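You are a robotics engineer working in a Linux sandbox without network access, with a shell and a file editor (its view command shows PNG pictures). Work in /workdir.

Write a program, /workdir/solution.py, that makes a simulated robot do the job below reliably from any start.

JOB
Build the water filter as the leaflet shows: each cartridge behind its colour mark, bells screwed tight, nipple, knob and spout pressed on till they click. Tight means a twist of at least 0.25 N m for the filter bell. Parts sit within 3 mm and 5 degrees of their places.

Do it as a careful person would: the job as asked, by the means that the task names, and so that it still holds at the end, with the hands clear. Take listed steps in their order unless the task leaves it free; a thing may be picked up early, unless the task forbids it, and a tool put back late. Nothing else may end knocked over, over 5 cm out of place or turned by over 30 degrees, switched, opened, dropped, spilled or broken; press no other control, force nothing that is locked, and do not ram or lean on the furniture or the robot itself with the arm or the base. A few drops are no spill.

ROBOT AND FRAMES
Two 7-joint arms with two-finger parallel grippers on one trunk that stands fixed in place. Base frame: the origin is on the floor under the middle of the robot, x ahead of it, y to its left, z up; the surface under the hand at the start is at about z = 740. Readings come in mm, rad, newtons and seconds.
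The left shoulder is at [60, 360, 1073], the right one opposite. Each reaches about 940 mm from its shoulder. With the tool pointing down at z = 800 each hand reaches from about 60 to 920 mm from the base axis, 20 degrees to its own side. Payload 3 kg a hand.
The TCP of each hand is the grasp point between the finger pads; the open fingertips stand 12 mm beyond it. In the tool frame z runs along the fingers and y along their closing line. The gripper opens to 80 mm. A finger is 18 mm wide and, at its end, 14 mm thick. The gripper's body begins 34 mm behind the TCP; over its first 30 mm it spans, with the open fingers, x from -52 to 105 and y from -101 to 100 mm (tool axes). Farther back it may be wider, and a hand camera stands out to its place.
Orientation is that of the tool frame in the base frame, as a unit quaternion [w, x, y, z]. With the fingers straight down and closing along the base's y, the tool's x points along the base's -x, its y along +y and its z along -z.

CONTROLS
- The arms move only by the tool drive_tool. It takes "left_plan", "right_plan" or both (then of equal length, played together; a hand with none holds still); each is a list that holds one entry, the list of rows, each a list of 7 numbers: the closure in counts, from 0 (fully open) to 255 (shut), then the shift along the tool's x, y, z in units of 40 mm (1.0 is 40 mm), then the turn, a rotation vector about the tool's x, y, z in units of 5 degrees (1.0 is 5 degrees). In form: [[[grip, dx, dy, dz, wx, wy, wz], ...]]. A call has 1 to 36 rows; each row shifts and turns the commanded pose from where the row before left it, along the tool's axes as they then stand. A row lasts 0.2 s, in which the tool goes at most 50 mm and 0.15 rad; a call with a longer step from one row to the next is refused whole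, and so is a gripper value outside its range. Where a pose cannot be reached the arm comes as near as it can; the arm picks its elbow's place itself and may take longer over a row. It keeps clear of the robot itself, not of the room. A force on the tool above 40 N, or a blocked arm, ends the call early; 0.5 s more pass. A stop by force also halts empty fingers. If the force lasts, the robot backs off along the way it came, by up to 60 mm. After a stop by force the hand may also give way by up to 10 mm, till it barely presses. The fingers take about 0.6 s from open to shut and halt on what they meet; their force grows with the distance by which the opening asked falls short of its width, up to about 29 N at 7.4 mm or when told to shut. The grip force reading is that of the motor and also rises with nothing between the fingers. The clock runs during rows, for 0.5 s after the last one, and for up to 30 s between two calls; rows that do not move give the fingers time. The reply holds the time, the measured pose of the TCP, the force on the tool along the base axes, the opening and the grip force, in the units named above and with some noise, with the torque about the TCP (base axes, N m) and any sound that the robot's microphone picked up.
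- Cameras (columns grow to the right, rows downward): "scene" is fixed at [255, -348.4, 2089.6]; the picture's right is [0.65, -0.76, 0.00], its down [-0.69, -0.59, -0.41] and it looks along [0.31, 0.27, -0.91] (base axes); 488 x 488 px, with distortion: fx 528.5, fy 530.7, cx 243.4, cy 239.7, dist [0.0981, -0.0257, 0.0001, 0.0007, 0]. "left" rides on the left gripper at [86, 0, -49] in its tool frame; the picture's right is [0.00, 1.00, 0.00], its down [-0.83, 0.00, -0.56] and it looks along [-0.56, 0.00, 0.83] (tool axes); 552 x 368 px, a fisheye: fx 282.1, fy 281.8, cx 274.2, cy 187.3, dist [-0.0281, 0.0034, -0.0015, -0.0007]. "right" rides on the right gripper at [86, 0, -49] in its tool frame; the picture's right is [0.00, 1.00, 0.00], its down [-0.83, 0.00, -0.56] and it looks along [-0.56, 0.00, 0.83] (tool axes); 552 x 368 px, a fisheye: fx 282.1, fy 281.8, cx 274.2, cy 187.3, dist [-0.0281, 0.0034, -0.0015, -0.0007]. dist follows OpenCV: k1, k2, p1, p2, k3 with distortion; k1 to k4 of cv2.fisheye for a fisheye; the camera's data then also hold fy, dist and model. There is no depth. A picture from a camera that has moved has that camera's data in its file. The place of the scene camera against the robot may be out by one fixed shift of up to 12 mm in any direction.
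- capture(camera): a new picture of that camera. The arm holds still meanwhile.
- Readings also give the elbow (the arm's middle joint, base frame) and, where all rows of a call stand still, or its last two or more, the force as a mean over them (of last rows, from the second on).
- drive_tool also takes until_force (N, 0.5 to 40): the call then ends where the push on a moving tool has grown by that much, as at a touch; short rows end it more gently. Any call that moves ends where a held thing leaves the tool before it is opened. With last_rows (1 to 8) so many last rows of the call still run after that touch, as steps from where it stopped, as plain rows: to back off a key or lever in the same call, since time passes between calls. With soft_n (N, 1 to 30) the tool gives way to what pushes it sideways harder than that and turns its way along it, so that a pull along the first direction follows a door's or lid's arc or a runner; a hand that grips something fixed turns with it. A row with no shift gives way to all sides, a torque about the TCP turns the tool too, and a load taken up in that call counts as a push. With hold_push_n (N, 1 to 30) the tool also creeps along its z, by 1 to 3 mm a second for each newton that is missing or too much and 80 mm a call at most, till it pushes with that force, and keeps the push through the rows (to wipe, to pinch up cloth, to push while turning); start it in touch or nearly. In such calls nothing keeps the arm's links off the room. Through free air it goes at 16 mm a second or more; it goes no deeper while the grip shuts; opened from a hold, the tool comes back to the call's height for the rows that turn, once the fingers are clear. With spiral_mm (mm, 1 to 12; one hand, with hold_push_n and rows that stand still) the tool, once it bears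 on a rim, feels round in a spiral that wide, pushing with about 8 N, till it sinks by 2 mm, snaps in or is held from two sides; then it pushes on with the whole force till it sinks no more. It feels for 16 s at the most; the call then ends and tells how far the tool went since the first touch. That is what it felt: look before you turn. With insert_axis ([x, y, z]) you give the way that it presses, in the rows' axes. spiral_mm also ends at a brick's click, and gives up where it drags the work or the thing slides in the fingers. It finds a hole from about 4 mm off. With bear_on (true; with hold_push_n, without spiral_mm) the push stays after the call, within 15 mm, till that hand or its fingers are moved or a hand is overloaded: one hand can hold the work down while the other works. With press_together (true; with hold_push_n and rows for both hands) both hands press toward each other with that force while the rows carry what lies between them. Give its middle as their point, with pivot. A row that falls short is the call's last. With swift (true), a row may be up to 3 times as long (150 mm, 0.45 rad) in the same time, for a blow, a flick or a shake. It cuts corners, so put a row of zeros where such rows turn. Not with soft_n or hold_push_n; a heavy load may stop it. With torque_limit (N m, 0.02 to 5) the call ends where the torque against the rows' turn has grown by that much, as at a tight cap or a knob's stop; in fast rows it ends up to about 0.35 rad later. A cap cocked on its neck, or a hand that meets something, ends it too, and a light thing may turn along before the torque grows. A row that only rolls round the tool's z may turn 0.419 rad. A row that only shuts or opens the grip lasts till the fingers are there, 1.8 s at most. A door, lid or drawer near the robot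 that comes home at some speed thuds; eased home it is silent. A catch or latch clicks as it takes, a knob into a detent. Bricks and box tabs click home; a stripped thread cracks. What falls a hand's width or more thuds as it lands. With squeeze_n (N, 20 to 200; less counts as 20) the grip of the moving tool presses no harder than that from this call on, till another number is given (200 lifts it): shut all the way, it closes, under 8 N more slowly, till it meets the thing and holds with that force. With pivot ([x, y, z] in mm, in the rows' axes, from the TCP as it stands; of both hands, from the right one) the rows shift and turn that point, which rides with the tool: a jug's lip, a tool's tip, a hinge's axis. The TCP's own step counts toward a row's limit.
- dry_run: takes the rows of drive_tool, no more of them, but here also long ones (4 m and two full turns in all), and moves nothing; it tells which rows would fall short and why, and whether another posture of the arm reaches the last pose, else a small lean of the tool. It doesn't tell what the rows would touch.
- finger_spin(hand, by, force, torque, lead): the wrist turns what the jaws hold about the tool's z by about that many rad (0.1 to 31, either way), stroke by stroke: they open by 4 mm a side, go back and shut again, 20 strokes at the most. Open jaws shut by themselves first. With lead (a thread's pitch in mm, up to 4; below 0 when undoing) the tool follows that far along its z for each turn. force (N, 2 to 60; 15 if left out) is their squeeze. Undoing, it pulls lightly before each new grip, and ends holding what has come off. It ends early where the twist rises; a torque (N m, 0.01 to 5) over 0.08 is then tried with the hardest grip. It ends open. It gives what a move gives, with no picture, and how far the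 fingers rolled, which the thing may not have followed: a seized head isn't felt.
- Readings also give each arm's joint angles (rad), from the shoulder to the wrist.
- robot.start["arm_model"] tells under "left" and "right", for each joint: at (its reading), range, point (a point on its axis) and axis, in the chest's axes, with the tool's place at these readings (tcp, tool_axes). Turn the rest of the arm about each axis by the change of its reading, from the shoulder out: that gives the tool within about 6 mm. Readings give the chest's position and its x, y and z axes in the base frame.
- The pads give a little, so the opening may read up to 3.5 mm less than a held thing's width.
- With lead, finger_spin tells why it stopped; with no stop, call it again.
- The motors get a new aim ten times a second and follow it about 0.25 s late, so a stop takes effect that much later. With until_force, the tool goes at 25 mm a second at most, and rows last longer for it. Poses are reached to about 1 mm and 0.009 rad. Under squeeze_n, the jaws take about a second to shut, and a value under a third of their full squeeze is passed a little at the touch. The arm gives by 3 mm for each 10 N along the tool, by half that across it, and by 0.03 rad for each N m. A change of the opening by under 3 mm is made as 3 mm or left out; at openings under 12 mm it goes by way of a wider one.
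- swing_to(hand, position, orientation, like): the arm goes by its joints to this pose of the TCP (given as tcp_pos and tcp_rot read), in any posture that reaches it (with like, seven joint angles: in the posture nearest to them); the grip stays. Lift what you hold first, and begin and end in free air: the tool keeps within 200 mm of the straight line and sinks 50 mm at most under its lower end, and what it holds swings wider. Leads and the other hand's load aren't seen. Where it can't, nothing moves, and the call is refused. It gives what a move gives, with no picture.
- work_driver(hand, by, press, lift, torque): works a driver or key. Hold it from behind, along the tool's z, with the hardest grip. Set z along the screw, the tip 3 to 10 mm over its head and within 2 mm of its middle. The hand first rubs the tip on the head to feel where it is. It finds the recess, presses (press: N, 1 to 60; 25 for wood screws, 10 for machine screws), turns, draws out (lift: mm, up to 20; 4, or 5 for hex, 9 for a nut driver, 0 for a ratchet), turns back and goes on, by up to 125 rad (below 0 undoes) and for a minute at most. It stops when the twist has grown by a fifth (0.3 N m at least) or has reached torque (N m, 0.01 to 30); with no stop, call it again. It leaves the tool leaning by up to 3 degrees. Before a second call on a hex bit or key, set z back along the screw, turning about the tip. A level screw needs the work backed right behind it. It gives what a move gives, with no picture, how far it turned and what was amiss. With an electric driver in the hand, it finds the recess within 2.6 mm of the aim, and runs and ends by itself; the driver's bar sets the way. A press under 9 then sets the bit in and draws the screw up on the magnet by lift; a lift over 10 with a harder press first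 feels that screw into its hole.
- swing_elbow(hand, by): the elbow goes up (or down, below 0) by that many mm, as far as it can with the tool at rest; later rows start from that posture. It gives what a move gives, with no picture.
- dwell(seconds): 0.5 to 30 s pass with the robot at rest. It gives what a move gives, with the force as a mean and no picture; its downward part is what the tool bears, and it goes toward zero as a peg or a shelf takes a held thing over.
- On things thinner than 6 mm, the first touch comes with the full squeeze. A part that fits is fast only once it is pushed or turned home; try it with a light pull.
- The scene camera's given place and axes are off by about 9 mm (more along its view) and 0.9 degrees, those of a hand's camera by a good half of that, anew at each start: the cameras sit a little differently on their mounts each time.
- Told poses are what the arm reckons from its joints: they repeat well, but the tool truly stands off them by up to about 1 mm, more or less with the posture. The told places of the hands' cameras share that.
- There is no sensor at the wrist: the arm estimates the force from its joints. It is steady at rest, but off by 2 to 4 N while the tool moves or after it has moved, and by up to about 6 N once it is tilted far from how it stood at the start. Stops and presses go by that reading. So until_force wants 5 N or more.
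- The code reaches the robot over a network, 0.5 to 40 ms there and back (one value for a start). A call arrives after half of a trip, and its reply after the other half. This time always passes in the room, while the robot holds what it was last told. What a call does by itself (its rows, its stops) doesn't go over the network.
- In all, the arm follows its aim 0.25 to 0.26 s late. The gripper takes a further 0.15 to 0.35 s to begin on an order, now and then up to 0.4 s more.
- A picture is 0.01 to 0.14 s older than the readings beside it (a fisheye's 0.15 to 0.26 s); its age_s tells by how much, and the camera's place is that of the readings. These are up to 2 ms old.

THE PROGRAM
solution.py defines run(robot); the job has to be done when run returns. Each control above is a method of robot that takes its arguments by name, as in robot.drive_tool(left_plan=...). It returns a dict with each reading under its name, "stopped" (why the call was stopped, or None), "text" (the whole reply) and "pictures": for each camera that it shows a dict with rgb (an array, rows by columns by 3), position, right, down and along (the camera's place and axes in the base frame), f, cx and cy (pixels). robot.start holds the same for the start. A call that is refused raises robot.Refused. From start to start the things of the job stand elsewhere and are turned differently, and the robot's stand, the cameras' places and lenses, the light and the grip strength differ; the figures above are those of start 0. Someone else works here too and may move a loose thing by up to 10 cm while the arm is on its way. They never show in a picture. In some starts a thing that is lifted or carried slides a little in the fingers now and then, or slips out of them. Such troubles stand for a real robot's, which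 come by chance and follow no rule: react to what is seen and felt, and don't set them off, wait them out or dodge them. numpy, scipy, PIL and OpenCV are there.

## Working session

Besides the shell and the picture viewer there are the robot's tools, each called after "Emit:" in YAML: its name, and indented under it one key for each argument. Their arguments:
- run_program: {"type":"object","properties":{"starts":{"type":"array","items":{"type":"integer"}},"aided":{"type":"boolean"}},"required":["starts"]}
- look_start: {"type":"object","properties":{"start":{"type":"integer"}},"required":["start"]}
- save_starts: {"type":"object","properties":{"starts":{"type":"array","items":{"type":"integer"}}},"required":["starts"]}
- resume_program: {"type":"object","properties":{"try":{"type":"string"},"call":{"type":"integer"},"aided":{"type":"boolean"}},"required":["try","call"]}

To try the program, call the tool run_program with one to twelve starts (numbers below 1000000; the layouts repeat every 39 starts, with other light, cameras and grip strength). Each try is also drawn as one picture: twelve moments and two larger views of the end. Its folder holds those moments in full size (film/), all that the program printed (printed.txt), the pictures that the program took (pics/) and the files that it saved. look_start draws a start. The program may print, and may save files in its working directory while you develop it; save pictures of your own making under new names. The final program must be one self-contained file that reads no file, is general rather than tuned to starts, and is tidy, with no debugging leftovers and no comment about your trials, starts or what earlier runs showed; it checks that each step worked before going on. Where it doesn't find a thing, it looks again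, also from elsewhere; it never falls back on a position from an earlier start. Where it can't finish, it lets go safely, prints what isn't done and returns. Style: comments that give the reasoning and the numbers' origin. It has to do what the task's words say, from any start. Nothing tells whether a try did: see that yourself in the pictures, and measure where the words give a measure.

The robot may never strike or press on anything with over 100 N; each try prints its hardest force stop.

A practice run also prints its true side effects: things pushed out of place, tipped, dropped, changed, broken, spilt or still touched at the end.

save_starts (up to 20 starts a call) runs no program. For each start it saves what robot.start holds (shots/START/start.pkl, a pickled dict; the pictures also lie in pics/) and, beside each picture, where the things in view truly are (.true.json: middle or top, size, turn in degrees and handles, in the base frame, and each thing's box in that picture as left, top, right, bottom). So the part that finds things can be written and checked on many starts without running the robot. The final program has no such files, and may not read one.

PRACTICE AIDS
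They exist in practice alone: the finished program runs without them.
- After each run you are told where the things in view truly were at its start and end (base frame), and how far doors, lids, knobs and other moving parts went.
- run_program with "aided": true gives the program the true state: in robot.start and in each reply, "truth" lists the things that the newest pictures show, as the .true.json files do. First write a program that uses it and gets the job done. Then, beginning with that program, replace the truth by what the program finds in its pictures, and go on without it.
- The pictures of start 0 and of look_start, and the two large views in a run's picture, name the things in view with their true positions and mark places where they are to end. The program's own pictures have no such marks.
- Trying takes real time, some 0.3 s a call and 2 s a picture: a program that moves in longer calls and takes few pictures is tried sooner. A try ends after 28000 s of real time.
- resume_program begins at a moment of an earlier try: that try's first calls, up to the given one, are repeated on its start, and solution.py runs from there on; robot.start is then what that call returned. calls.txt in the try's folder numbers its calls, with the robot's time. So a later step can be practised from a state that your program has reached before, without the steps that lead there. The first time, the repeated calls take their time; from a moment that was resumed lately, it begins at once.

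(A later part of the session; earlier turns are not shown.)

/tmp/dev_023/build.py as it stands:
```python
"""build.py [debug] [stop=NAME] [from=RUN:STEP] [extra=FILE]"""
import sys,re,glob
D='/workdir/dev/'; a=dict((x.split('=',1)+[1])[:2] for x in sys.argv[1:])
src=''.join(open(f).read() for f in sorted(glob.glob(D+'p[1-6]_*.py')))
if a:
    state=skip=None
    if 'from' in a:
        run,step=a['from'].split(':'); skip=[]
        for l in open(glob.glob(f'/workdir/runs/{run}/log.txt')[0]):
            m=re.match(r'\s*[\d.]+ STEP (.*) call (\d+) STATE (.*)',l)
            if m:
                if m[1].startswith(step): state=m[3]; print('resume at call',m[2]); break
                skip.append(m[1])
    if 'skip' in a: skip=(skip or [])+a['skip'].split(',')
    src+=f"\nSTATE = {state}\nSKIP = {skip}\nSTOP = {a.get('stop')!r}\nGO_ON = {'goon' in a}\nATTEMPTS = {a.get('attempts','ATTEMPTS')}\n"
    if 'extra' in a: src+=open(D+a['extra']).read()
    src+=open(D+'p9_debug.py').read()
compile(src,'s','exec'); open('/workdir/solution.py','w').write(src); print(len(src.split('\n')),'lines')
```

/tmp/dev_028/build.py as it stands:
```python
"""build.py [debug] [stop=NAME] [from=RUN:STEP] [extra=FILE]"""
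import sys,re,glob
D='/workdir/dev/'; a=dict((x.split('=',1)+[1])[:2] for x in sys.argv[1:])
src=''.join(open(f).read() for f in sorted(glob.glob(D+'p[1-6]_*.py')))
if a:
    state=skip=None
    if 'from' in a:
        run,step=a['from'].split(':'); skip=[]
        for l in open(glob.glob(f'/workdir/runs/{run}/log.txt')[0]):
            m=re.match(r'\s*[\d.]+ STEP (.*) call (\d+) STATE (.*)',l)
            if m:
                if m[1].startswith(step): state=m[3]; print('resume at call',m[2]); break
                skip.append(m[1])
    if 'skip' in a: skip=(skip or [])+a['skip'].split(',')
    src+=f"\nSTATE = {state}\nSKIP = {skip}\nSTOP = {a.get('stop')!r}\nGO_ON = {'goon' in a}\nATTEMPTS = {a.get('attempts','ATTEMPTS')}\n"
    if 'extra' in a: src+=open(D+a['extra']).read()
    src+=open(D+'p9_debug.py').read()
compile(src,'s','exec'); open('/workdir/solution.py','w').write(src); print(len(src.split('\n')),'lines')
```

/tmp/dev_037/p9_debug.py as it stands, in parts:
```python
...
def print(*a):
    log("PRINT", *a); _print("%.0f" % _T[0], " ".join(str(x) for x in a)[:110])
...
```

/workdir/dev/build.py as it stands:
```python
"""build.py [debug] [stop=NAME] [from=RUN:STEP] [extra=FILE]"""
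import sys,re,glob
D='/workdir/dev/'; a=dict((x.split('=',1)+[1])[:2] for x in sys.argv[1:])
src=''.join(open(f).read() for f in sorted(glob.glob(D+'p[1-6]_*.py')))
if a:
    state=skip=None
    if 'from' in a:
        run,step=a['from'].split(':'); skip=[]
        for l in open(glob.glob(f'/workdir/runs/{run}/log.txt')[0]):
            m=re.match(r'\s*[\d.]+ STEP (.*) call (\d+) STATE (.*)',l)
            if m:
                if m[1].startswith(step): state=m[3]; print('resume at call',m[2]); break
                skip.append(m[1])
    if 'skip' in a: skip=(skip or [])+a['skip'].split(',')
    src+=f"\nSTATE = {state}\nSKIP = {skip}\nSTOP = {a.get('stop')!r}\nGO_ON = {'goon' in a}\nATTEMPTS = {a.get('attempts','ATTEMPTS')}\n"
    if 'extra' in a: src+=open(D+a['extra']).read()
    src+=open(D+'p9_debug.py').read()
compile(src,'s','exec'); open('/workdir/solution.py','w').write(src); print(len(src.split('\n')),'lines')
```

Emit:
run_program:
  starts: [1076,1077,1078,1079,1080,1081,1082,1083,1084,1085,1086,1087]

```text
start 1076: the program ran to its end; ended at 878 s after 422 calls; force stops 0; side effects: none; picture: runs/037_start1076/film.png
truly, at the start (base frame, mm): filter base middle [662.0, 20.0, 769.0], turned -92.0 degrees; seal ring middle [590.0, 447.0, 754.0], turned -98.0 degrees; sediment cartridge middle [763.0, 333.0, 792.0], turned -98.0 degrees; seal ring middle [577.0, 360.0, 754.0], turned -98.0 degrees; carbon cartridge middle [751.0, 246.0, 792.0], turned -98.0 degrees; seal ring middle [565.0, 272.0, 754.0], turned -98.0 degrees; ceramic cartridge middle [776.0, 420.0, 792.0], turned -98.0 degrees; filter bell middle [750.0, -192.0, 804.0], turned -91.0 degrees; filter bell middle [749.0, -280.0, 804.0], turned -91.0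 degrees; filter bell middle [747.0, -368.0, 804.0], turned -91.0 degrees; hose nipple middle [665.0, 277.0, 770.0], turned -98.0 degrees; swan spout middle [593.0, -329.0, 817.0], turned -1.0 degrees; tap knob middle [575.0, -207.0, 755.0], turned -91.0 degrees; baking tray middle [664.0, -279.0, 749.0], turned -91.0 degrees; aluminium tray middle [674.0, 346.0, 749.0], turned -98.0 degrees
truly, at the end (base frame, mm): filter base middle [661.0, 21.0, 769.0], turned -94.0 degrees; seal ring middle [679.0, -66.0, 776.0], turned -123.0 degrees; sediment cartridge middle [690.0, 105.0, 822.0], turned -129.0 degrees; seal ring middle [690.0, 105.0, 776.0], turned -131.0 degrees; carbon cartridge middle [685.0, 19.0, 822.0], turned -101.0 degrees; seal ring middle [684.0, 20.0, 776.0], turned -120.0 degrees; ceramic cartridge middle [680.0, -67.0, 822.0], turned -153.0 degrees; filter bell middle [679.0, -67.0, 838.0], turned -85.0 degrees; filter bell middle [690.0, 105.0, 838.0], turned -91.0 degrees; filter bell middle [685.0, 19.0, 838.0], turned -66.0 degrees; hose nipple middle [625.0, 135.0, 800.0], turned -111.0 degrees; swan spout middle [582.0, -86.0, 848.0], turned -94.0 degrees; tap knob middle [615.0, -19.0, 791.0], turned -82.0 degrees; aluminium tray middle [674.0, 346.0, 749.0], turned -98.0 degrees; baking tray middle [664.0, -279.0, 749.0], turned -91.0 degrees
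seal ring 3: the ring does not lie flat round the neck
The filter is built.

start 1077: the program ran to its end; ended at 861 s after 389 calls; force stops 0; side effects: none; picture: runs/037_start1077/film.png
truly, at the start (base frame, mm): filter base middle [723.0, -76.0, 769.0], turned -87.0 degrees; seal ring middle [641.0, 347.0, 754.0], turned -98.0 degrees; sediment cartridge middle [814.0, 233.0, 792.0], turned -98.0 degrees; seal ring middle [628.0, 260.0, 754.0], turned -98.0 degrees; carbon cartridge middle [801.0, 146.0, 792.0], turned -98.0 degrees; seal ring middle [615.0, 173.0, 754.0], turned -98.0 degrees; ceramic cartridge middle [827.0, 320.0, 792.0], turned -98.0 degrees; filter bell middle [820.0, -304.0, 804.0], turned -95.0 degrees; filter bell middle [813.0, -392.0, 804.0], turned -95.0 degrees; filter bell middle [806.0, -480.0, 804.0], turned -95.0 degrees; hose nipple middle [715.0, 176.0, 770.0], turned -98.0 degrees; swan spout middle [654.0, -431.0, 817.0], turned -5.0 degrees; tap knob middle [644.0, -308.0, 755.0], turned -95.0 degrees; baking tray middle [728.0, -385.0, 749.0], turned -95.0 degrees; aluminium tray middle [725.0, 246.0, 749.0], turned -98.0 degrees; filter leaflet middle [1006.0, -84.0, 873.0], turned -90.0 degrees
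truly, at the end (base frame, mm): filter base middle [723.0, -74.0, 769.0], turned -87.0 degrees; seal ring middle [746.0, -73.0, 776.0], turned -119.0 degrees; sediment cartridge middle [742.0, 12.0, 822.0], turned -117.0 degrees; seal ring middle [742.0, 13.0, 776.0], turned -115.0 degrees; carbon cartridge middle [746.0, -73.0, 822.0], turned -95.0 degrees; seal ring middle [751.0, -158.0, 776.0], turned -126.0 degrees; ceramic cartridge middle [751.0, -159.0, 822.0], turned -112.0 degrees; filter bell middle [751.0, -159.0, 838.0], turned -74.0 degrees; filter bell middle [742.0, 13.0, 838.0], turned -101.0 degrees; filter bell middle [747.0, -73.0, 838.0], turned -58.0 degrees; hose nipple middle [674.0, 36.0, 800.0], turned -105.0 degrees; swan spout middle [656.0, -189.0, 848.0], turned -88.0 degrees; tap knob middle [682.0, -119.0, 791.0], turned -73.0 degrees; baking tray middle [728.0, -385.0, 749.0], turned -95.0 degrees; aluminium tray middle [725.0, 246.0, 749.0], turned -98.0 degrees
The filter is built.

start 1078: the program ran to its end; ended at 875 s after 396 calls; force stops 0; side effects: none; picture: runs/037_start1078/film.png
truly, at the start (base frame, mm): filter base middle [734.0, -32.0, 769.0], turned -90.0 degrees; seal ring middle [662.0, 391.0, 754.0], turned -102.0 degrees; sediment cartridge middle [828.0, 265.0, 792.0], turned -102.0 degrees; seal ring middle [644.0, 304.0, 754.0], turned -102.0 degrees; carbon cartridge middle [810.0, 179.0, 792.0], turned -102.0 degrees; seal ring middle [626.0, 218.0, 754.0], turned -102.0 degrees; ceramic cartridge middle [846.0, 351.0, 792.0], turned -102.0 degrees; filter bell middle [800.0, -242.0, 804.0], turned -85.0 degrees; filter bell middle [807.0, -330.0, 804.0], turned -85.0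 degrees; filter bell middle [814.0, -417.0, 804.0], turned -85.0 degrees; hose nipple middle [725.0, 216.0, 770.0], turned -102.0 degrees; swan spout middle [657.0, -394.0, 817.0], turned 4.0 degrees; tap knob middle [627.0, -274.0, 755.0], turned -85.0 degrees; aluminium tray middle [740.0, 284.0, 749.0], turned -102.0 degrees; baking tray middle [722.0, -336.0, 749.0], turned -85.0 degrees
truly, at the end (base frame, mm): filter base middle [735.0, -30.0, 769.0], turned -91.0 degrees; seal ring middle [758.0, -116.0, 776.0], turned -127.0 degrees; sediment cartridge middle [759.0, 56.0, 822.0], turned -124.0 degrees; seal ring middle [759.0, 55.0, 776.0], turned -126.0 degrees; carbon cartridge middle [758.0, -30.0, 822.0], turned -93.0 degrees; seal ring middle [758.0, -30.0, 776.0], turned -119.0 degrees; ceramic cartridge middle [758.0, -116.0, 822.0], turned -157.0 degrees; filter bell middle [845.0, -288.0, 777.0], turned -135.0 degrees; filter bell middle [759.0, -30.0, 838.0], turned -61.0 degrees; filter bell middle [760.0, 56.0, 838.0], turned -33.0 degrees; hose nipple middle [725.0, 216.0, 770.0], turned -102.0 degrees; swan spout middle [657.0, -393.0, 817.0], turned 4.0 degrees; tap knob middle [627.0, -274.0, 755.0], turned -85.0 degrees; baking tray middle [722.0, -336.0, 749.0], turned -85.0 degrees; aluminium tray middle [740.0, 284.0, 749.0], turned -102.0 degrees
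setting on bell 2: the right hand was stopped in row 7 (right hand): the held thing left the tool; the commanded pose is now the measured one
setting on bell 3: no bell is in view
setting on bell 3: no bell is in view
setting on bell 3: no bell is in view
setting on bell 3: no bell is in view
setting on bell 3: no bell is in view
setting on bell 3: no bell is in view
Not done: setting on bell 3, screwing bell 3 tight, nipple, knob, spout

start 1079: the program ran to its end; ended at 833 s after 395 calls; force stops 0; side effects: none; picture: runs/037_start1079/film.png
truly, at the start (base frame, mm): filter base middle [639.0, -29.0, 769.0], turned -90.0 degrees; seal ring middle [612.0, 390.0, 754.0], turned -102.0 degrees; sediment cartridge middle [778.0, 265.0, 792.0], turned -102.0 degrees; seal ring middle [594.0, 304.0, 754.0], turned -102.0 degrees; carbon cartridge middle [760.0, 179.0, 792.0], turned -102.0 degrees; seal ring middle [576.0, 218.0, 754.0], turned -102.0 degrees; ceramic cartridge middle [796.0, 351.0, 792.0], turned -102.0 degrees; filter bell middle [753.0, -241.0, 804.0], turned -87.0 degrees; filter bell middle [759.0, -329.0, 804.0], turned -87.0 degrees; filter bell middle [764.0, -417.0, 804.0], turned -87.0 degrees; hose nipple middle [675.0, 216.0, 770.0], turned -102.0 degrees; swan spout middle [607.0, -389.0, 817.0], turned 3.0 degrees; tap knob middle [580.0, -269.0, 755.0], turned -87.0 degrees; aluminium tray middle [690.0, 284.0, 749.0], turned -102.0 degrees; baking tray middle [674.0, -334.0, 749.0], turned -87.0 degrees
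truly, at the end (base frame, mm): filter base middle [639.0, -28.0, 769.0], turned -90.0 degrees; seal ring middle [663.0, -113.0, 776.0], turned -127.0 degrees; sediment cartridge middle [663.0, 58.0, 822.0], turned -122.0 degrees; seal ring middle [664.0, 59.0, 776.0], turned -127.0 degrees; carbon cartridge middle [663.0, -28.0, 822.0], turned -102.0 degrees; seal ring middle [663.0, -28.0, 776.0], turned -129.0 degrees; ceramic cartridge middle [663.0, -114.0, 822.0], turned -155.0 degrees; filter bell middle [663.0, -114.0, 838.0], turned -77.0 degrees; filter bell middle [664.0, 58.0, 838.0], turned -36.0 degrees; filter bell middle [663.0, -28.0, 838.0], turned -59.0 degrees; hose nipple middle [597.0, 85.0, 800.0], turned -116.0 degrees; swan spout middle [567.0, -139.0, 848.0], turned -90.0 degrees; tap knob middle [596.0, -70.0, 791.0], turned -78.0 degrees; baking tray middle [674.0, -334.0, 749.0], turned -87.0 degrees; aluminium tray middle [690.0, 284.0, 749.0], turned -102.0 degrees
The filter is built.

start 1080: the program ran to its end; ended at 823 s after 388 calls; force stops 0; side effects: none; picture: runs/037_start1080/film.png
truly, at the start (base frame, mm): filter base middle [722.0, 75.0, 769.0], turned -94.0 degrees; seal ring middle [662.0, 491.0, 754.0], turned -102.0 degrees; sediment cartridge middle [828.0, 365.0, 792.0], turned -102.0 degrees; seal ring middle [644.0, 404.0, 754.0], turned -102.0 degrees; carbon cartridge middle [810.0, 279.0, 792.0], turned -102.0 degrees; seal ring middle [626.0, 318.0, 754.0], turned -102.0 degrees; ceramic cartridge middle [846.0, 451.0, 792.0], turned -102.0 degrees; filter bell middle [808.0, -151.0, 804.0], turned -94.0 degrees; filter bell middle [802.0, -239.0, 804.0], turned -94.0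 degrees; filter bell middle [795.0, -327.0, 804.0], turned -94.0 degrees; hose nipple middle [725.0, 316.0, 770.0], turned -102.0 degrees; swan spout middle [643.0, -280.0, 817.0], turned -4.0 degrees; tap knob middle [632.0, -157.0, 755.0], turned -94.0 degrees; aluminium tray middle [740.0, 384.0, 749.0], turned -102.0 degrees; baking tray middle [717.0, -233.0, 749.0], turned -94.0 degrees
truly, at the end (base frame, mm): filter base middle [722.0, 77.0, 769.0], turned -96.0 degrees; seal ring middle [737.0, -11.0, 776.0], turned -122.0 degrees; sediment cartridge middle [754.0, 160.0, 822.0], turned -135.0 degrees; seal ring middle [745.0, 74.0, 776.0], turned -126.0 degrees; carbon cartridge middle [745.0, 74.0, 822.0], turned -150.0 degrees; seal ring middle [755.0, 160.0, 776.0], turned -92.0 degrees; ceramic cartridge middle [737.0, -11.0, 822.0], turned -148.0 degrees; filter bell middle [745.0, 74.0, 838.0], turned -87.0 degrees; filter bell middle [754.0, 160.0, 838.0], turned -101.0 degrees; filter bell middle [737.0, -11.0, 838.0], turned -75.0 degrees; hose nipple middle [690.0, 192.0, 800.0], turned -113.0 degrees; swan spout middle [639.0, -27.0, 848.0], turned -96.0 degrees; tap knob middle [674.0, 38.0, 791.0], turned -86.0 degrees; aluminium tray middle [740.0, 384.0, 749.0], turned -102.0 degrees; baking tray middle [717.0, -233.0, 749.0], turned -94.0 degrees
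The filter is built.

start 1081: the program ran to its end; ended at 831 s after 383 calls; force stops 0; side effects: none; picture: runs/037_start1081/film.png
truly, at the start (base frame, mm): filter base middle [646.0, -25.0, 769.0], turned -87.0 degrees; seal ring middle [583.0, 403.0, 754.0], turned -99.0 degrees; sediment cartridge middle [756.0, 287.0, 792.0], turned -99.0 degrees; seal ring middle [570.0, 316.0, 754.0], turned -99.0 degrees; carbon cartridge middle [742.0, 200.0, 792.0], turned -99.0 degrees; seal ring middle [556.0, 229.0, 754.0], turned -99.0 degrees; ceramic cartridge middle [769.0, 374.0, 792.0], turned -99.0 degrees; filter bell middle [765.0, -263.0, 804.0], turned -93.0 degrees; filter bell middle [761.0, -350.0, 804.0], turned -93.0 degrees; filter bell middle [756.0, -438.0, 804.0], turned -93.0 degrees; hose nipple middle [656.0, 232.0, 770.0], turned -99.0 degrees; swan spout middle [603.0, -394.0, 817.0], turned -3.0 degrees; tap knob middle [590.0, -271.0, 755.0], turned -93.0 degrees; baking tray middle [676.0, -346.0, 749.0], turned -93.0 degrees; aluminium tray middle [667.0, 301.0, 749.0], turned -99.0 degrees; filter leaflet middle [956.0, -34.0, 873.0], turned -90.0 degrees
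truly, at the end (base frame, mm): filter base middle [646.0, -24.0, 769.0], turned -88.0 degrees; seal ring middle [670.0, -23.0, 776.0], turned -117.0 degrees; sediment cartridge middle [667.0, 62.0, 822.0], turned -120.0 degrees; seal ring middle [667.0, 62.0, 776.0], turned -124.0 degrees; carbon cartridge middle [670.0, -24.0, 822.0], turned -99.0 degrees; seal ring middle [673.0, -109.0, 776.0], turned -131.0 degrees; ceramic cartridge middle [673.0, -109.0, 822.0], turned -153.0 degrees; filter bell middle [673.0, -110.0, 838.0], turned -77.0 degrees; filter bell middle [667.0, 62.0, 838.0], turned -93.0 degrees; filter bell middle [670.0, -24.0, 838.0], turned -63.0 degrees; hose nipple middle [599.0, 86.0, 800.0], turned -113.0 degrees; swan spout middle [578.0, -139.0, 848.0], turned -88.0 degrees; tap knob middle [605.0, -69.0, 791.0], turned -75.0 degrees; baking tray middle [676.0, -346.0, 749.0], turned -93.0 degrees; aluminium tray middle [667.0, 301.0, 749.0], turned -99.0 degrees
The filter is built.

start 1082: the program ran to its end; ended at 853 s after 401 calls; force stops 0; side effects: none; picture: runs/037_start1082/film.png
truly, at the start (base frame, mm): filter base middle [714.0, 26.0, 769.0], turned -94.0 degrees; seal ring middle [662.0, 440.0, 754.0], turned -102.0 degrees; sediment cartridge middle [828.0, 315.0, 792.0], turned -102.0 degrees; seal ring middle [644.0, 354.0, 754.0], turned -102.0 degrees; carbon cartridge middle [810.0, 229.0, 792.0], turned -102.0 degrees; seal ring middle [626.0, 268.0, 754.0], turned -102.0 degrees; ceramic cartridge middle [846.0, 401.0, 792.0], turned -102.0 degrees; filter bell middle [793.0, -212.0, 804.0], turned -87.0 degrees; filter bell middle [797.0, -300.0, 804.0], turned -87.0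 degrees; filter bell middle [802.0, -388.0, 804.0], turned -87.0 degrees; hose nipple middle [725.0, 265.0, 770.0], turned -102.0 degrees; swan spout middle [645.0, -360.0, 817.0], turned 3.0 degrees; tap knob middle [619.0, -239.0, 755.0], turned -87.0 degrees; aluminium tray middle [740.0, 334.0, 749.0], turned -102.0 degrees
truly, at the end (base frame, mm): filter base middle [716.0, 27.0, 769.0], turned -95.0 degrees; seal ring middle [732.0, -61.0, 776.0], turned -123.0 degrees; sediment cartridge middle [747.0, 110.0, 822.0], turned -130.0 degrees; seal ring middle [739.0, 24.0, 776.0], turned -119.0 degrees; carbon cartridge middle [739.0, 24.0, 822.0], turned -149.0 degrees; seal ring middle [747.0, 110.0, 776.0], turned -94.0 degrees; ceramic cartridge middle [732.0, -61.0, 822.0], turned -148.0 degrees; filter bell middle [739.0, 25.0, 838.0], turned -71.0 degrees; filter bell middle [747.0, 110.0, 838.0], turned -34.0 degrees; filter bell middle [732.0, -61.0, 838.0], turned -70.0 degrees; hose nipple middle [682.0, 142.0, 800.0], turned -116.0 degrees; swan spout middle [634.0, -79.0, 848.0], turned -95.0 degrees; tap knob middle [669.0, -13.0, 791.0], turned -84.0 degrees; baking tray middle [712.0, -305.0, 749.0], turned -87.0 degrees; aluminium tray middle [740.0, 335.0, 749.0], turned -102.0 degrees
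setting on bell 1: the right hand was stopped in row 7 (right hand): the held thing left the tool; the commanded pose is now the measured one
The filter is built.

start 1083: the program ran to its end; ended at 859 s after 392 calls; force stops 0; side effects: none; picture: runs/037_start1083/film.png
truly, at the start (base frame, mm): filter base middle [636.0, -72.0, 769.0], turned -89.0 degrees; seal ring middle [612.0, 340.0, 754.0], turned -102.0 degrees; sediment cartridge middle [778.0, 215.0, 792.0], turned -102.0 degrees; seal ring middle [594.0, 254.0, 754.0], turned -102.0 degrees; carbon cartridge middle [760.0, 129.0, 792.0], turned -102.0 degrees; seal ring middle [576.0, 168.0, 754.0], turned -102.0 degrees; ceramic cartridge middle [796.0, 301.0, 792.0], turned -102.0 degrees; filter bell middle [748.0, -303.0, 804.0], turned -86.0 degrees; filter bell middle [754.0, -391.0, 804.0], turned -86.0 degrees; filter bell middle [760.0, -478.0, 804.0], turned -86.0 degrees; hose nipple middle [675.0, 166.0, 770.0], turned -102.0 degrees; swan spout middle [603.0, -453.0, 817.0], turned 4.0 degrees; tap knob middle [575.0, -333.0, 755.0], turned -86.0 degrees; aluminium tray middle [690.0, 234.0, 749.0], turned -102.0 degrees; baking tray middle [669.0, -396.0, 749.0], turned -86.0 degrees
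truly, at the end (base frame, mm): filter base middle [635.0, -72.0, 769.0], turned -90.0 degrees; seal ring middle [659.0, -157.0, 776.0], turned -138.0 degrees; sediment cartridge middle [660.0, 14.0, 822.0], turned -122.0 degrees; seal ring middle [659.0, -72.0, 776.0], turned -129.0 degrees; carbon cartridge middle [659.0, -71.0, 822.0], turned -107.0 degrees; seal ring middle [659.0, 14.0, 776.0], turned -115.0 degrees; ceramic cartridge middle [659.0, -157.0, 822.0], turned -160.0 degrees; filter bell middle [659.0, 14.0, 838.0], turned -92.0 degrees; filter bell middle [659.0, -72.0, 838.0], turned -45.0 degrees; filter bell middle [659.0, -158.0, 838.0], turned -53.0 degrees; hose nipple middle [592.0, 41.0, 800.0], turned -117.0 degrees; swan spout middle [564.0, -191.0, 848.0], turned -76.0 degrees; tap knob middle [592.0, -114.0, 791.0], turned -81.0 degrees; baking tray middle [669.0, -396.0, 749.0], turned -86.0 degrees; aluminium tray middle [690.0, 234.0, 749.0], turned -102.0 degrees
spout: the spout is not seen in its place
spout: the spout is not seen in its place
spout: the spout is not seen in its place
spout: the spout is not seen in its place
spout: the spout is not seen in its place
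spout: the spout is not seen in its place
Not done: spout

start 1084: the program ran to its end; ended at 926 s after 430 calls; force stops 0; side effects: none; picture: runs/037_start1084/film.png
truly, at the start (base frame, mm): filter base middle [641.0, 70.0, 769.0], turned -90.0 degrees; seal ring middle [564.0, 497.0, 754.0], turned -88.0 degrees; sediment cartridge middle [756.0, 416.0, 792.0], turned -88.0 degrees; seal ring middle [568.0, 409.0, 754.0], turned -88.0 degrees; carbon cartridge middle [759.0, 328.0, 792.0], turned -88.0 degrees; seal ring middle [571.0, 321.0, 754.0], turned -88.0 degrees; ceramic cartridge middle [752.0, 504.0, 792.0], turned -88.0 degrees; filter bell middle [753.0, -162.0, 804.0], turned -94.0 degrees; filter bell middle [747.0, -250.0, 804.0], turned -94.0 degrees; filter bell middle [741.0, -338.0, 804.0], turned -94.0 degrees; hose nipple middle [668.0, 343.0, 770.0], turned -88.0 degrees; swan spout middle [589.0, -291.0, 817.0], turned -4.0 degrees; tap knob middle [577.0, -169.0, 755.0], turned -94.0 degrees; aluminium tray middle [666.0, 413.0, 749.0], turned -88.0 degrees; baking tray middle [662.0, -244.0, 749.0], turned -94.0 degrees; filter leaflet middle [946.0, 92.0, 873.0], turned -89.0 degrees
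truly, at the end (base frame, mm): filter base middle [641.0, 72.0, 769.0], turned -91.0 degrees; seal ring middle [663.0, -14.0, 776.0], turned -127.0 degrees; sediment cartridge middle [666.0, 157.0, 822.0], turned -123.0 degrees; seal ring middle [667.0, 157.0, 776.0], turned -129.0 degrees; carbon cartridge middle [665.0, 71.0, 822.0], turned -92.0 degrees; seal ring middle [665.0, 72.0, 776.0], turned -115.0 degrees; ceramic cartridge middle [664.0, -14.0, 822.0], turned -148.0 degrees; filter bell middle [665.0, 71.0, 838.0], turned -81.0 degrees; filter bell middle [667.0, 157.0, 838.0], turned -88.0 degrees; filter bell middle [663.0, -15.0, 838.0], turned -70.0 degrees; hose nipple middle [600.0, 185.0, 800.0], turned -104.0 degrees; swan spout middle [567.0, -39.0, 848.0], turned -91.0 degrees; tap knob middle [597.0, 30.0, 791.0], turned -78.0 degrees; aluminium tray middle [665.0, 414.0, 749.0], turned -88.0 degrees; baking tray middle [662.0, -244.0, 749.0], turned -94.0 degrees
seal ring 1: the ring does not lie flat round the neck
The filter is built.

start 1085: the program ran to its end; ended at 849 s after 399 calls; force stops 0; side effects: none; picture: runs/037_start1085/film.png
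truly, at the start (base frame, mm): filter base middle [660.0, -120.0, 769.0], turned -90.0 degrees; seal ring middle [612.0, 290.0, 754.0], turned -102.0 degrees; sediment cartridge middle [778.0, 165.0, 792.0], turned -102.0 degrees; seal ring middle [594.0, 204.0, 754.0], turned -102.0 degrees; carbon cartridge middle [760.0, 79.0, 792.0], turned -102.0 degrees; seal ring middle [576.0, 118.0, 754.0], turned -102.0 degrees; ceramic cartridge middle [796.0, 251.0, 792.0], turned -102.0 degrees; filter bell middle [751.0, -328.0, 804.0], turned -89.0 degrees; filter bell middle [752.0, -416.0, 804.0], turned -89.0 degrees; filter bell middle [754.0, -504.0, 804.0], turned -89.0 degrees; hose nipple middle [675.0, 116.0, 770.0], turned -102.0 degrees; swan spout middle [598.0, -471.0, 817.0], turned 1.0 degrees; tap knob middle [576.0, -350.0, 755.0], turned -89.0 degrees; baking tray middle [667.0, -418.0, 749.0], turned -89.0 degrees; aluminium tray middle [690.0, 184.0, 749.0], turned -102.0 degrees
truly, at the end (base frame, mm): filter base middle [661.0, -119.0, 769.0], turned -91.0 degrees; seal ring middle [687.0, -33.0, 776.0], turned -131.0 degrees; sediment cartridge middle [687.0, -34.0, 822.0], turned -121.0 degrees; seal ring middle [683.0, -205.0, 776.0], turned -134.0 degrees; carbon cartridge middle [685.0, -119.0, 822.0], turned -98.0 degrees; seal ring middle [685.0, -119.0, 776.0], turned -132.0 degrees; ceramic cartridge middle [683.0, -205.0, 822.0], turned -118.0 degrees; filter bell middle [683.0, -205.0, 838.0], turned -66.0 degrees; filter bell middle [687.0, -33.0, 838.0], turned -47.0 degrees; filter bell middle [685.0, -119.0, 838.0], turned -55.0 degrees; hose nipple middle [621.0, -6.0, 800.0], turned -114.0 degrees; swan spout middle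 [586.0, -229.0, 848.0], turned -92.0 degrees; tap knob middle [617.0, -161.0, 791.0], turned -80.0 degrees; baking tray middle [667.0, -418.0, 749.0], turned -89.0 degrees; aluminium tray middle [690.0, 184.0, 749.0], turned -102.0 degrees
setting on bell 2: the right hand was stopped in row 7 (right hand): the held thing left the tool; the commanded pose is now the measured one
The filter is built.

start 1086: the program ran to its end; ended at 863 s after 400 calls; force stops 0; side effects: none; picture: runs/037_start1086/film.png
truly, at the start (base frame, mm): filter base middle [648.0, 23.0, 769.0], turned -88.0 degrees; seal ring middle [592.0, 454.0, 754.0], turned -97.0 degrees; sediment cartridge middle [768.0, 344.0, 792.0], turned -97.0 degrees; seal ring middle [582.0, 367.0, 754.0], turned -97.0 degrees; carbon cartridge middle [758.0, 256.0, 792.0], turned -97.0 degrees; seal ring middle [571.0, 279.0, 754.0], turned -97.0 degrees; ceramic cartridge middle [779.0, 431.0, 792.0], turned -97.0 degrees; filter bell middle [766.0, -194.0, 804.0], turned -88.0 degrees; filter bell middle [768.0, -282.0, 804.0], turned -88.0 degrees; filter bell middle [771.0, -370.0, 804.0], turned -88.0 degrees; hose nipple middle [671.0, 285.0, 770.0], turned -97.0 degrees; swan spout middle [615.0, -338.0, 817.0], turned 2.0 degrees; tap knob middle [592.0, -217.0, 755.0], turned -88.0 degrees; baking tray middle [683.0, -284.0, 749.0], turned -88.0 degrees; aluminium tray middle [679.0, 355.0, 749.0], turned -97.0 degrees
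truly, at the end (base frame, mm): filter base middle [648.0, 23.0, 769.0], turned -90.0 degrees; seal ring middle [672.0, -62.0, 776.0], turned -120.0 degrees; sediment cartridge middle [671.0, 109.0, 822.0], turned -133.0 degrees; seal ring middle [672.0, 23.0, 776.0], turned -128.0 degrees; carbon cartridge middle [671.0, 23.0, 822.0], turned -99.0 degrees; seal ring middle [671.0, 110.0, 776.0], turned -116.0 degrees; ceramic cartridge middle [672.0, -62.0, 822.0], turned -148.0 degrees; filter bell middle [672.0, -63.0, 838.0], turned -76.0 degrees; filter bell middle [672.0, 109.0, 838.0], turned -93.0 degrees; filter bell middle [672.0, 23.0, 838.0], turned -59.0 degrees; hose nipple middle [604.0, 135.0, 800.0], turned -103.0 degrees; swan spout middle [576.0, -90.0, 848.0], turned -88.0 degrees; tap knob middle [605.0, -20.0, 791.0], turned -77.0 degrees; aluminium tray middle [679.0, 355.0, 749.0], turned -97.0 degrees; baking tray middle [683.0, -284.0, 749.0], turned -88.0 degrees
setting on bell 1: the right hand was stopped in row 4 (right hand): the held thing left the tool; the commanded pose is now the measured one
The filter is built.

start 1087: the program ran to its end; ended at 835 s after 393 calls; force stops 0; side effects: none; picture: runs/037_start1087/film.png
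truly, at the start (base frame, mm): filter base middle [668.0, -27.0, 769.0], turned -88.0 degrees; seal ring middle [592.0, 396.0, 754.0], turned -99.0 degrees; sediment cartridge middle [764.0, 280.0, 792.0], turned -99.0 degrees; seal ring middle [578.0, 309.0, 754.0], turned -99.0 degrees; carbon cartridge middle [750.0, 193.0, 792.0], turned -99.0 degrees; seal ring middle [565.0, 223.0, 754.0], turned -99.0 degrees; ceramic cartridge middle [778.0, 367.0, 792.0], turned -99.0 degrees; filter bell middle [751.0, -249.0, 804.0], turned -84.0 degrees; filter bell middle [760.0, -336.0, 804.0], turned -84.0 degrees; filter bell middle [770.0, -424.0, 804.0], turned -84.0 degrees; hose nipple middle [664.0, 225.0, 770.0], turned -99.0 degrees; swan spout middle [612.0, -404.0, 817.0], turned 6.0 degrees; tap knob middle [579.0, -285.0, 755.0], turned -84.0 degrees; baking tray middle [676.0, -345.0, 749.0], turned -84.0 degrees; aluminium tray middle [675.0, 294.0, 749.0], turned -99.0 degrees
truly, at the end (base frame, mm): filter base middle [668.0, -27.0, 769.0], turned -89.0 degrees; seal ring middle [693.0, -112.0, 776.0], turned -118.0 degrees; sediment cartridge middle [690.0, 59.0, 822.0], turned -119.0 degrees; seal ring middle [690.0, 59.0, 776.0], turned -119.0 degrees; carbon cartridge middle [691.0, -27.0, 822.0], turned -98.0 degrees; seal ring middle [692.0, -26.0, 776.0], turned -117.0 degrees; ceramic cartridge middle [693.0, -112.0, 822.0], turned -152.0 degrees; filter bell middle [693.0, -113.0, 838.0], turned -69.0 degrees; filter bell middle [691.0, 59.0, 838.0], turned -38.0 degrees; filter bell middle [692.0, -27.0, 838.0], turned -50.0 degrees; hose nipple middle [623.0, 85.0, 800.0], turned -112.0 degrees; swan spout middle [597.0, -140.0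, 848.0], turned -89.0 degrees; tap knob middle [625.0, -70.0, 791.0], turned -75.0 degrees; baking tray middle [676.0, -345.0, 749.0], turned -84.0 degrees; aluminium tray middle [675.0, 294.0, 749.0], turned -99.0 degrees
The filter is built.
```

View /workdir/runs/037_start1078/film.png

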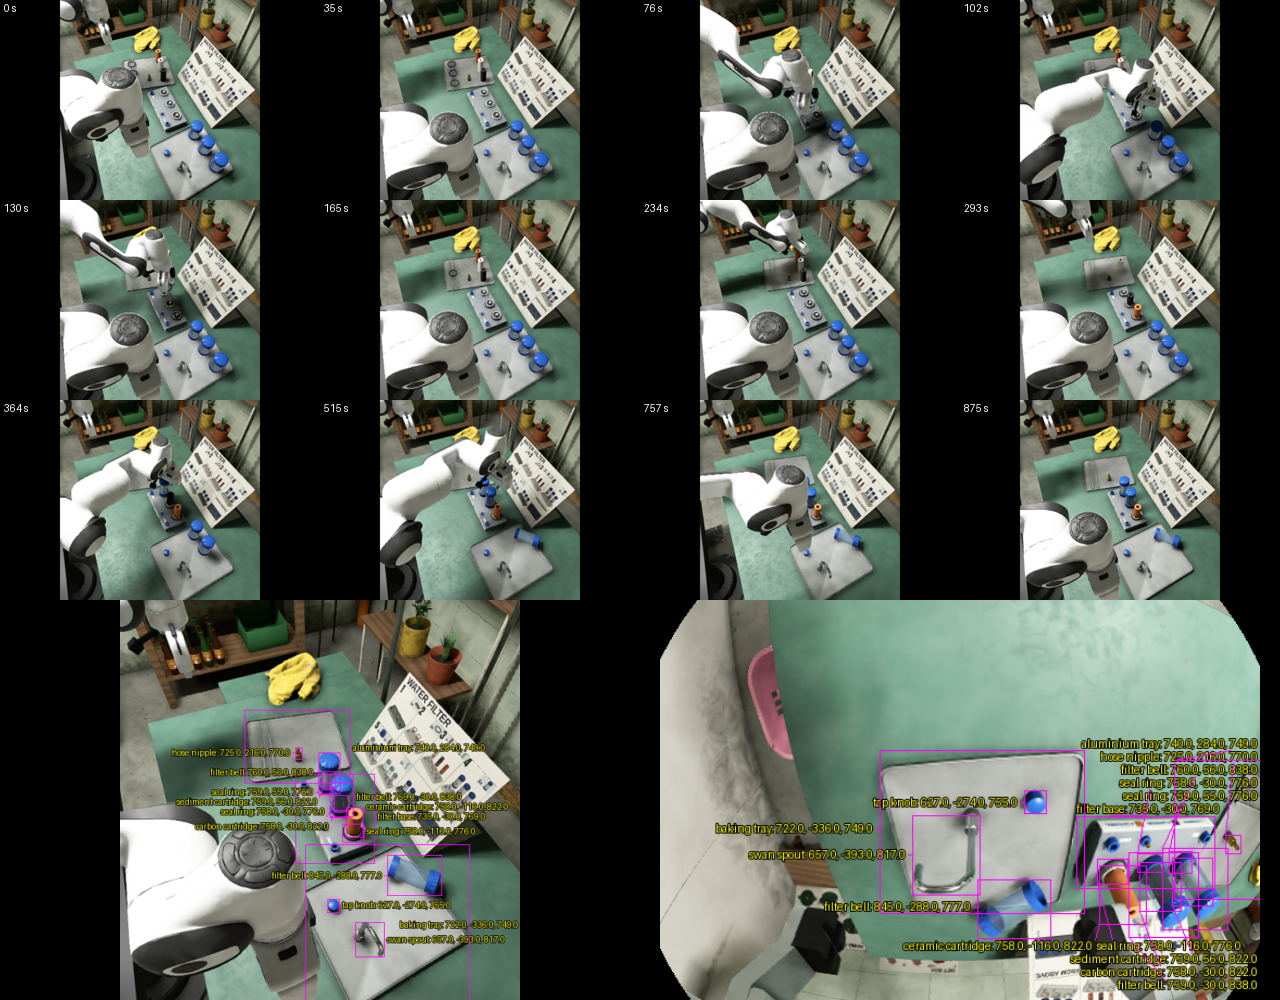

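```bash
cd /workdir && ls runs/037_start1078 runs/037_start1078/pics | head -30; sed -n 225,262p runs/037_start1078/calls.txt | cut -c1-200; echo; sed -n 355,392p runs/037_start1083/calls.txt | cut -c1-200; ls runs/037_start1083/pics | tail -40
```

```text
runs/037_start1078:
calls.txt
film
film.png
pics
printed.txt
solution.py

runs/037_start1078/pics:
000_left.json
000_left.png
000_right.json
000_right.png
000_scene.json
000_scene.png
003_right.json
003_right.png
006_right.json
006_right.png
008_right.json
008_right.png
011_right.json
011_right.png
013_right.json
013_right.png
015_right.json
015_right.png
019_right.json
019_right.png
021_right.json
225 436.6 s drive_tool
226 438.1 s drive_tool
227 438.1 s capture
228 441.7 s drive_tool
229 442.8 s drive_tool
230 444.5 s drive_tool
231 444.5 s capture
232 446.1 s drive_tool
233 446.1 s capture
234 456.8 s drive_tool
235 459.3 s drive_tool
236 459.3 s capture
237 460.5 s drive_tool
238 464.2 s drive_tool
239 464.2 s capture
240 465.9 s drive_tool
241 467.8 s drive_tool
242 470.0 s drive_tool
243 471.3 s drive_tool
244 473.6 s drive_tool
245 473.6 s capture
246 475.3 s drive_tool
247 475.3 s capture
248 486.3 s drive_tool
249 489.0 s drive_tool
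250 489.0 s capture
251 490.2 s drive_tool
252 493.9 s drive_tool
253 493.9 s capture
254 495.6 s drive_tool
255 497.5 s drive_tool
256 500.9 s drive_tool
257 500.9 s capture
258 503.9 s drive_tool
259 503.9 s capture
260 506.1 s drive_tool
261 507.5 s drive_tool
262 508.5 s drive_tool

355 778.0 s capture
356 779.6 s drive_tool
357 781.7 s drive_tool
358 781.8 s capture
359 783.3 s drive_tool
360 783.4 s capture
361 794.0 s drive_tool
362 798.2 s drive_tool
363 798.2 s capture
364 799.4 s drive_tool
365 803.0 s drive_tool
366 803.0 s capture
367 804.4 s drive_tool
368 806.4 s drive_tool
369 810.7 s drive_tool
370 810.8 s capture
371 812.9 s drive_tool
372 812.9 s capture
373 814.3 s drive_tool
374 816.9 s drive_tool
375 834.9 s drive_tool
376 836.2 s drive_tool
377 837.2 s drive_tool
378 839.4 s drive_tool
379 840.8 s drive_tool
380 842.5 s drive_tool
381 842.5 s capture
382 845.0 s drive_tool
383 845.0 s capture
384 848.1 s drive_tool
385 848.2 s capture
386 850.4 s drive_tool
387 850.5 s capture
388 852.8 s drive_tool
389 852.9 s capture
390 855.9 s drive_tool
391 856.0 s capture
392 858.6 s drive_tool
368_left.json
368_left.png
372_right.json
372_right.png
374_right.json
374_right.png
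377_right.json
377_right.png
381_right.json
381_right.png
385_right.json
385_right.png
387_right.json
387_right.png
399_right.json
399_right.png
402_right.json
402_right.png
404_right.json
404_right.png
408_right.json
408_right.png
411_right.json
411_right.png
415_right.json
415_right.png
417_right.json
417_right.png
427_right.json
427_right.png
429_right.json
429_right.png
431_right.json
431_right.png
433_right.json
433_right.png
435_right.json
435_right.png
437_right.json
437_right.png
```

```bash
cd /workdir && python3 - <<'E'
import cv2,numpy as np,glob
def m(run,idx,out):
    F=sorted(glob.glob(f'runs/{run}/pics/*_right.png')); ims=[]
    for f in [F[i] for i in idx]:
        im=np.ascontiguousarray(cv2.imread(f)[::-1,::-1]); cv2.putText(im,f.split('/')[-1][:3],(5,20),0,.7,(255,0,255),2); ims.append(im)
    cv2.imwrite(out,np.vstack([np.hstack(ims[i:i+2]) for i in range(0,len(ims),2)]))
m('037_start1083',[-10,-9,-8,-7,-6,-5],'v/a.png')
E
python3 dev/build.py debug
```

```text
1202 lines
```

View /workdir/v/a.png

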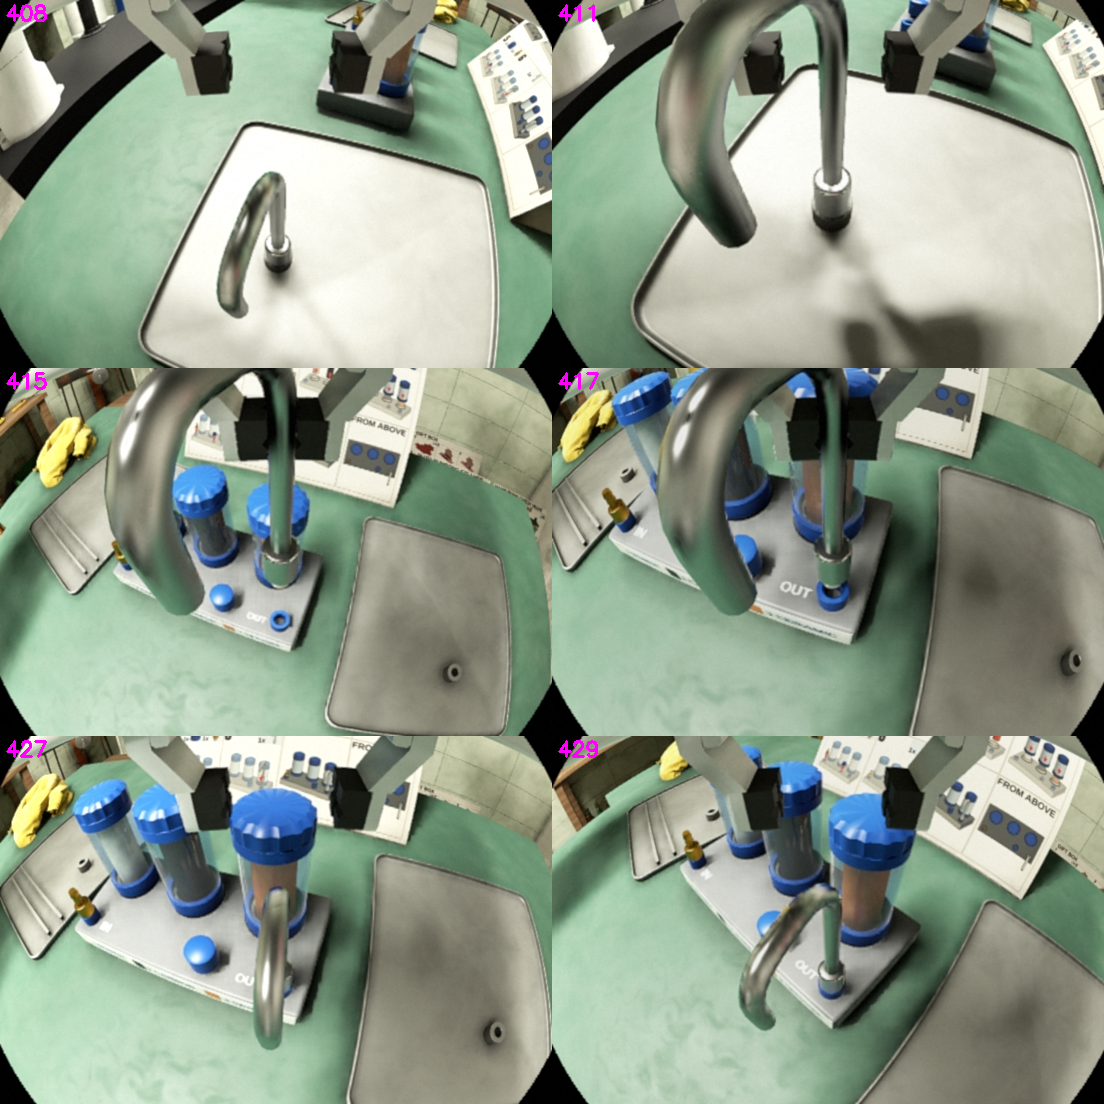

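Emit:
run_program:
  starts: [1078,1083]
  aided: true

```text
start 1078: the program ran to its end; ended at 862 s after 409 calls; force stops 0; side effects: none; picture: runs/038_start1078/film.png
truly, at the start (base frame, mm): filter base middle [734.0, -32.0, 769.0], turned -90.0 degrees; seal ring middle [662.0, 391.0, 754.0], turned -102.0 degrees; sediment cartridge middle [828.0, 265.0, 792.0], turned -102.0 degrees; seal ring middle [644.0, 304.0, 754.0], turned -102.0 degrees; carbon cartridge middle [810.0, 179.0, 792.0], turned -102.0 degrees; seal ring middle [626.0, 218.0, 754.0], turned -102.0 degrees; ceramic cartridge middle [846.0, 351.0, 792.0], turned -102.0 degrees; filter bell middle [800.0, -242.0, 804.0], turned -85.0 degrees; filter bell middle [807.0, -330.0, 804.0], turned -85.0 degrees; filter bell middle [814.0, -417.0, 804.0], turned -85.0 degrees; hose nipple middle [725.0, 216.0, 770.0], turned -102.0 degrees; swan spout middle [657.0, -394.0, 817.0], turned 4.0 degrees; tap knob middle [627.0, -274.0, 755.0], turned -85.0 degrees; aluminium tray middle [740.0, 284.0, 749.0], turned -102.0 degrees; baking tray middle [722.0, -336.0, 749.0], turned -85.0 degrees
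truly, at the end (base frame, mm): filter base middle [732.0, -33.0, 769.0], turned -91.0 degrees; seal ring middle [754.0, -119.0, 776.0], turned -126.0 degrees; sediment cartridge middle [758.0, 52.0, 822.0], turned -124.0 degrees; seal ring middle [758.0, 52.0, 776.0], turned -126.0 degrees; carbon cartridge middle [756.0, -33.0, 822.0], turned -94.0 degrees; seal ring middle [757.0, -33.0, 776.0], turned -122.0 degrees; ceramic cartridge middle [754.0, -119.0, 822.0], turned -157.0 degrees; filter bell middle [758.0, 53.0, 838.0], turned -95.0 degrees; filter bell middle [755.0, -119.0, 838.0], turned -71.0 degrees; filter bell middle [756.0, -33.0, 838.0], turned -48.0 degrees; hose nipple middle [691.0, 80.0, 800.0], turned -114.0 degrees; swan spout middle [658.0, -143.0, 848.0], turned -92.0 degrees; tap knob middle [689.0, -75.0, 791.0], turned -80.0 degrees; baking tray middle [722.0, -336.0, 749.0], turned -85.0 degrees; aluminium tray middle [740.0, 284.0, 749.0], turned -102.0 degrees
479 setting on bell 2: the right hand was stopped in row 4 (right hand): the held thing left the tool; the command
859 The filter is built.
end 862 s, 409 calls

start 1083: the program ran to its end; ended at 866 s after 401 calls; force stops 0; side effects: none; picture: runs/038_start1083/film.png
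truly, at the start (base frame, mm): filter base middle [636.0, -72.0, 769.0], turned -89.0 degrees; seal ring middle [612.0, 340.0, 754.0], turned -102.0 degrees; sediment cartridge middle [778.0, 215.0, 792.0], turned -102.0 degrees; seal ring middle [594.0, 254.0, 754.0], turned -102.0 degrees; carbon cartridge middle [760.0, 129.0, 792.0], turned -102.0 degrees; seal ring middle [576.0, 168.0, 754.0], turned -102.0 degrees; ceramic cartridge middle [796.0, 301.0, 792.0], turned -102.0 degrees; filter bell middle [748.0, -303.0, 804.0], turned -86.0 degrees; filter bell middle [754.0, -391.0, 804.0], turned -86.0 degrees; filter bell middle [760.0, -478.0, 804.0], turned -86.0 degrees; hose nipple middle [675.0, 166.0, 770.0], turned -102.0 degrees; swan spout middle [603.0, -453.0, 817.0], turned 4.0 degrees; tap knob middle [575.0, -333.0, 755.0], turned -86.0 degrees; aluminium tray middle [690.0, 234.0, 749.0], turned -102.0 degrees; baking tray middle [669.0, -396.0, 749.0], turned -86.0 degrees
truly, at the end (base frame, mm): filter base middle [637.0, -71.0, 769.0], turned -89.0 degrees; seal ring middle [660.0, 15.0, 776.0], turned -125.0 degrees; sediment cartridge middle [659.0, 14.0, 822.0], turned -123.0 degrees; seal ring middle [660.0, -71.0, 776.0], turned -123.0 degrees; carbon cartridge middle [660.0, -71.0, 822.0], turned -100.0 degrees; seal ring middle [661.0, -156.0, 776.0], turned -135.0 degrees; ceramic cartridge middle [661.0, -157.0, 822.0], turned -159.0 degrees; filter bell middle [662.0, -157.0, 838.0], turned -72.0 degrees; filter bell middle [661.0, -71.0, 838.0], turned -37.0 degrees; filter bell middle [660.0, 15.0, 838.0], turned -38.0 degrees; hose nipple middle [593.0, 40.0, 800.0], turned -116.0 degrees; swan spout middle [566.0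, -184.0, 848.0], turned -90.0 degrees; tap knob middle [594.0, -115.0, 791.0], turned -94.0 degrees; baking tray middle [669.0, -396.0, 749.0], turned -86.0 degrees; aluminium tray middle [690.0, 234.0, 749.0], turned -102.0 degrees
758 knob: the knob is not where it was seen
863 The filter is built.
end 866 s, 401 calls
```

```bash
cd /workdir && cat > solution.py <<'E'
def run(robot):
    print(robot.start["text"][:1500])
    r = robot.capture(camera="right")
    for t in r.get("truth") or []:
        if "spout" in t["name"] or "base" in t["name"]:
            print({k: t[k] for k in t if k in ("name", "centre", "yaw", "tilt", "foot_top_z")})
E
```

```text
(no output)
```

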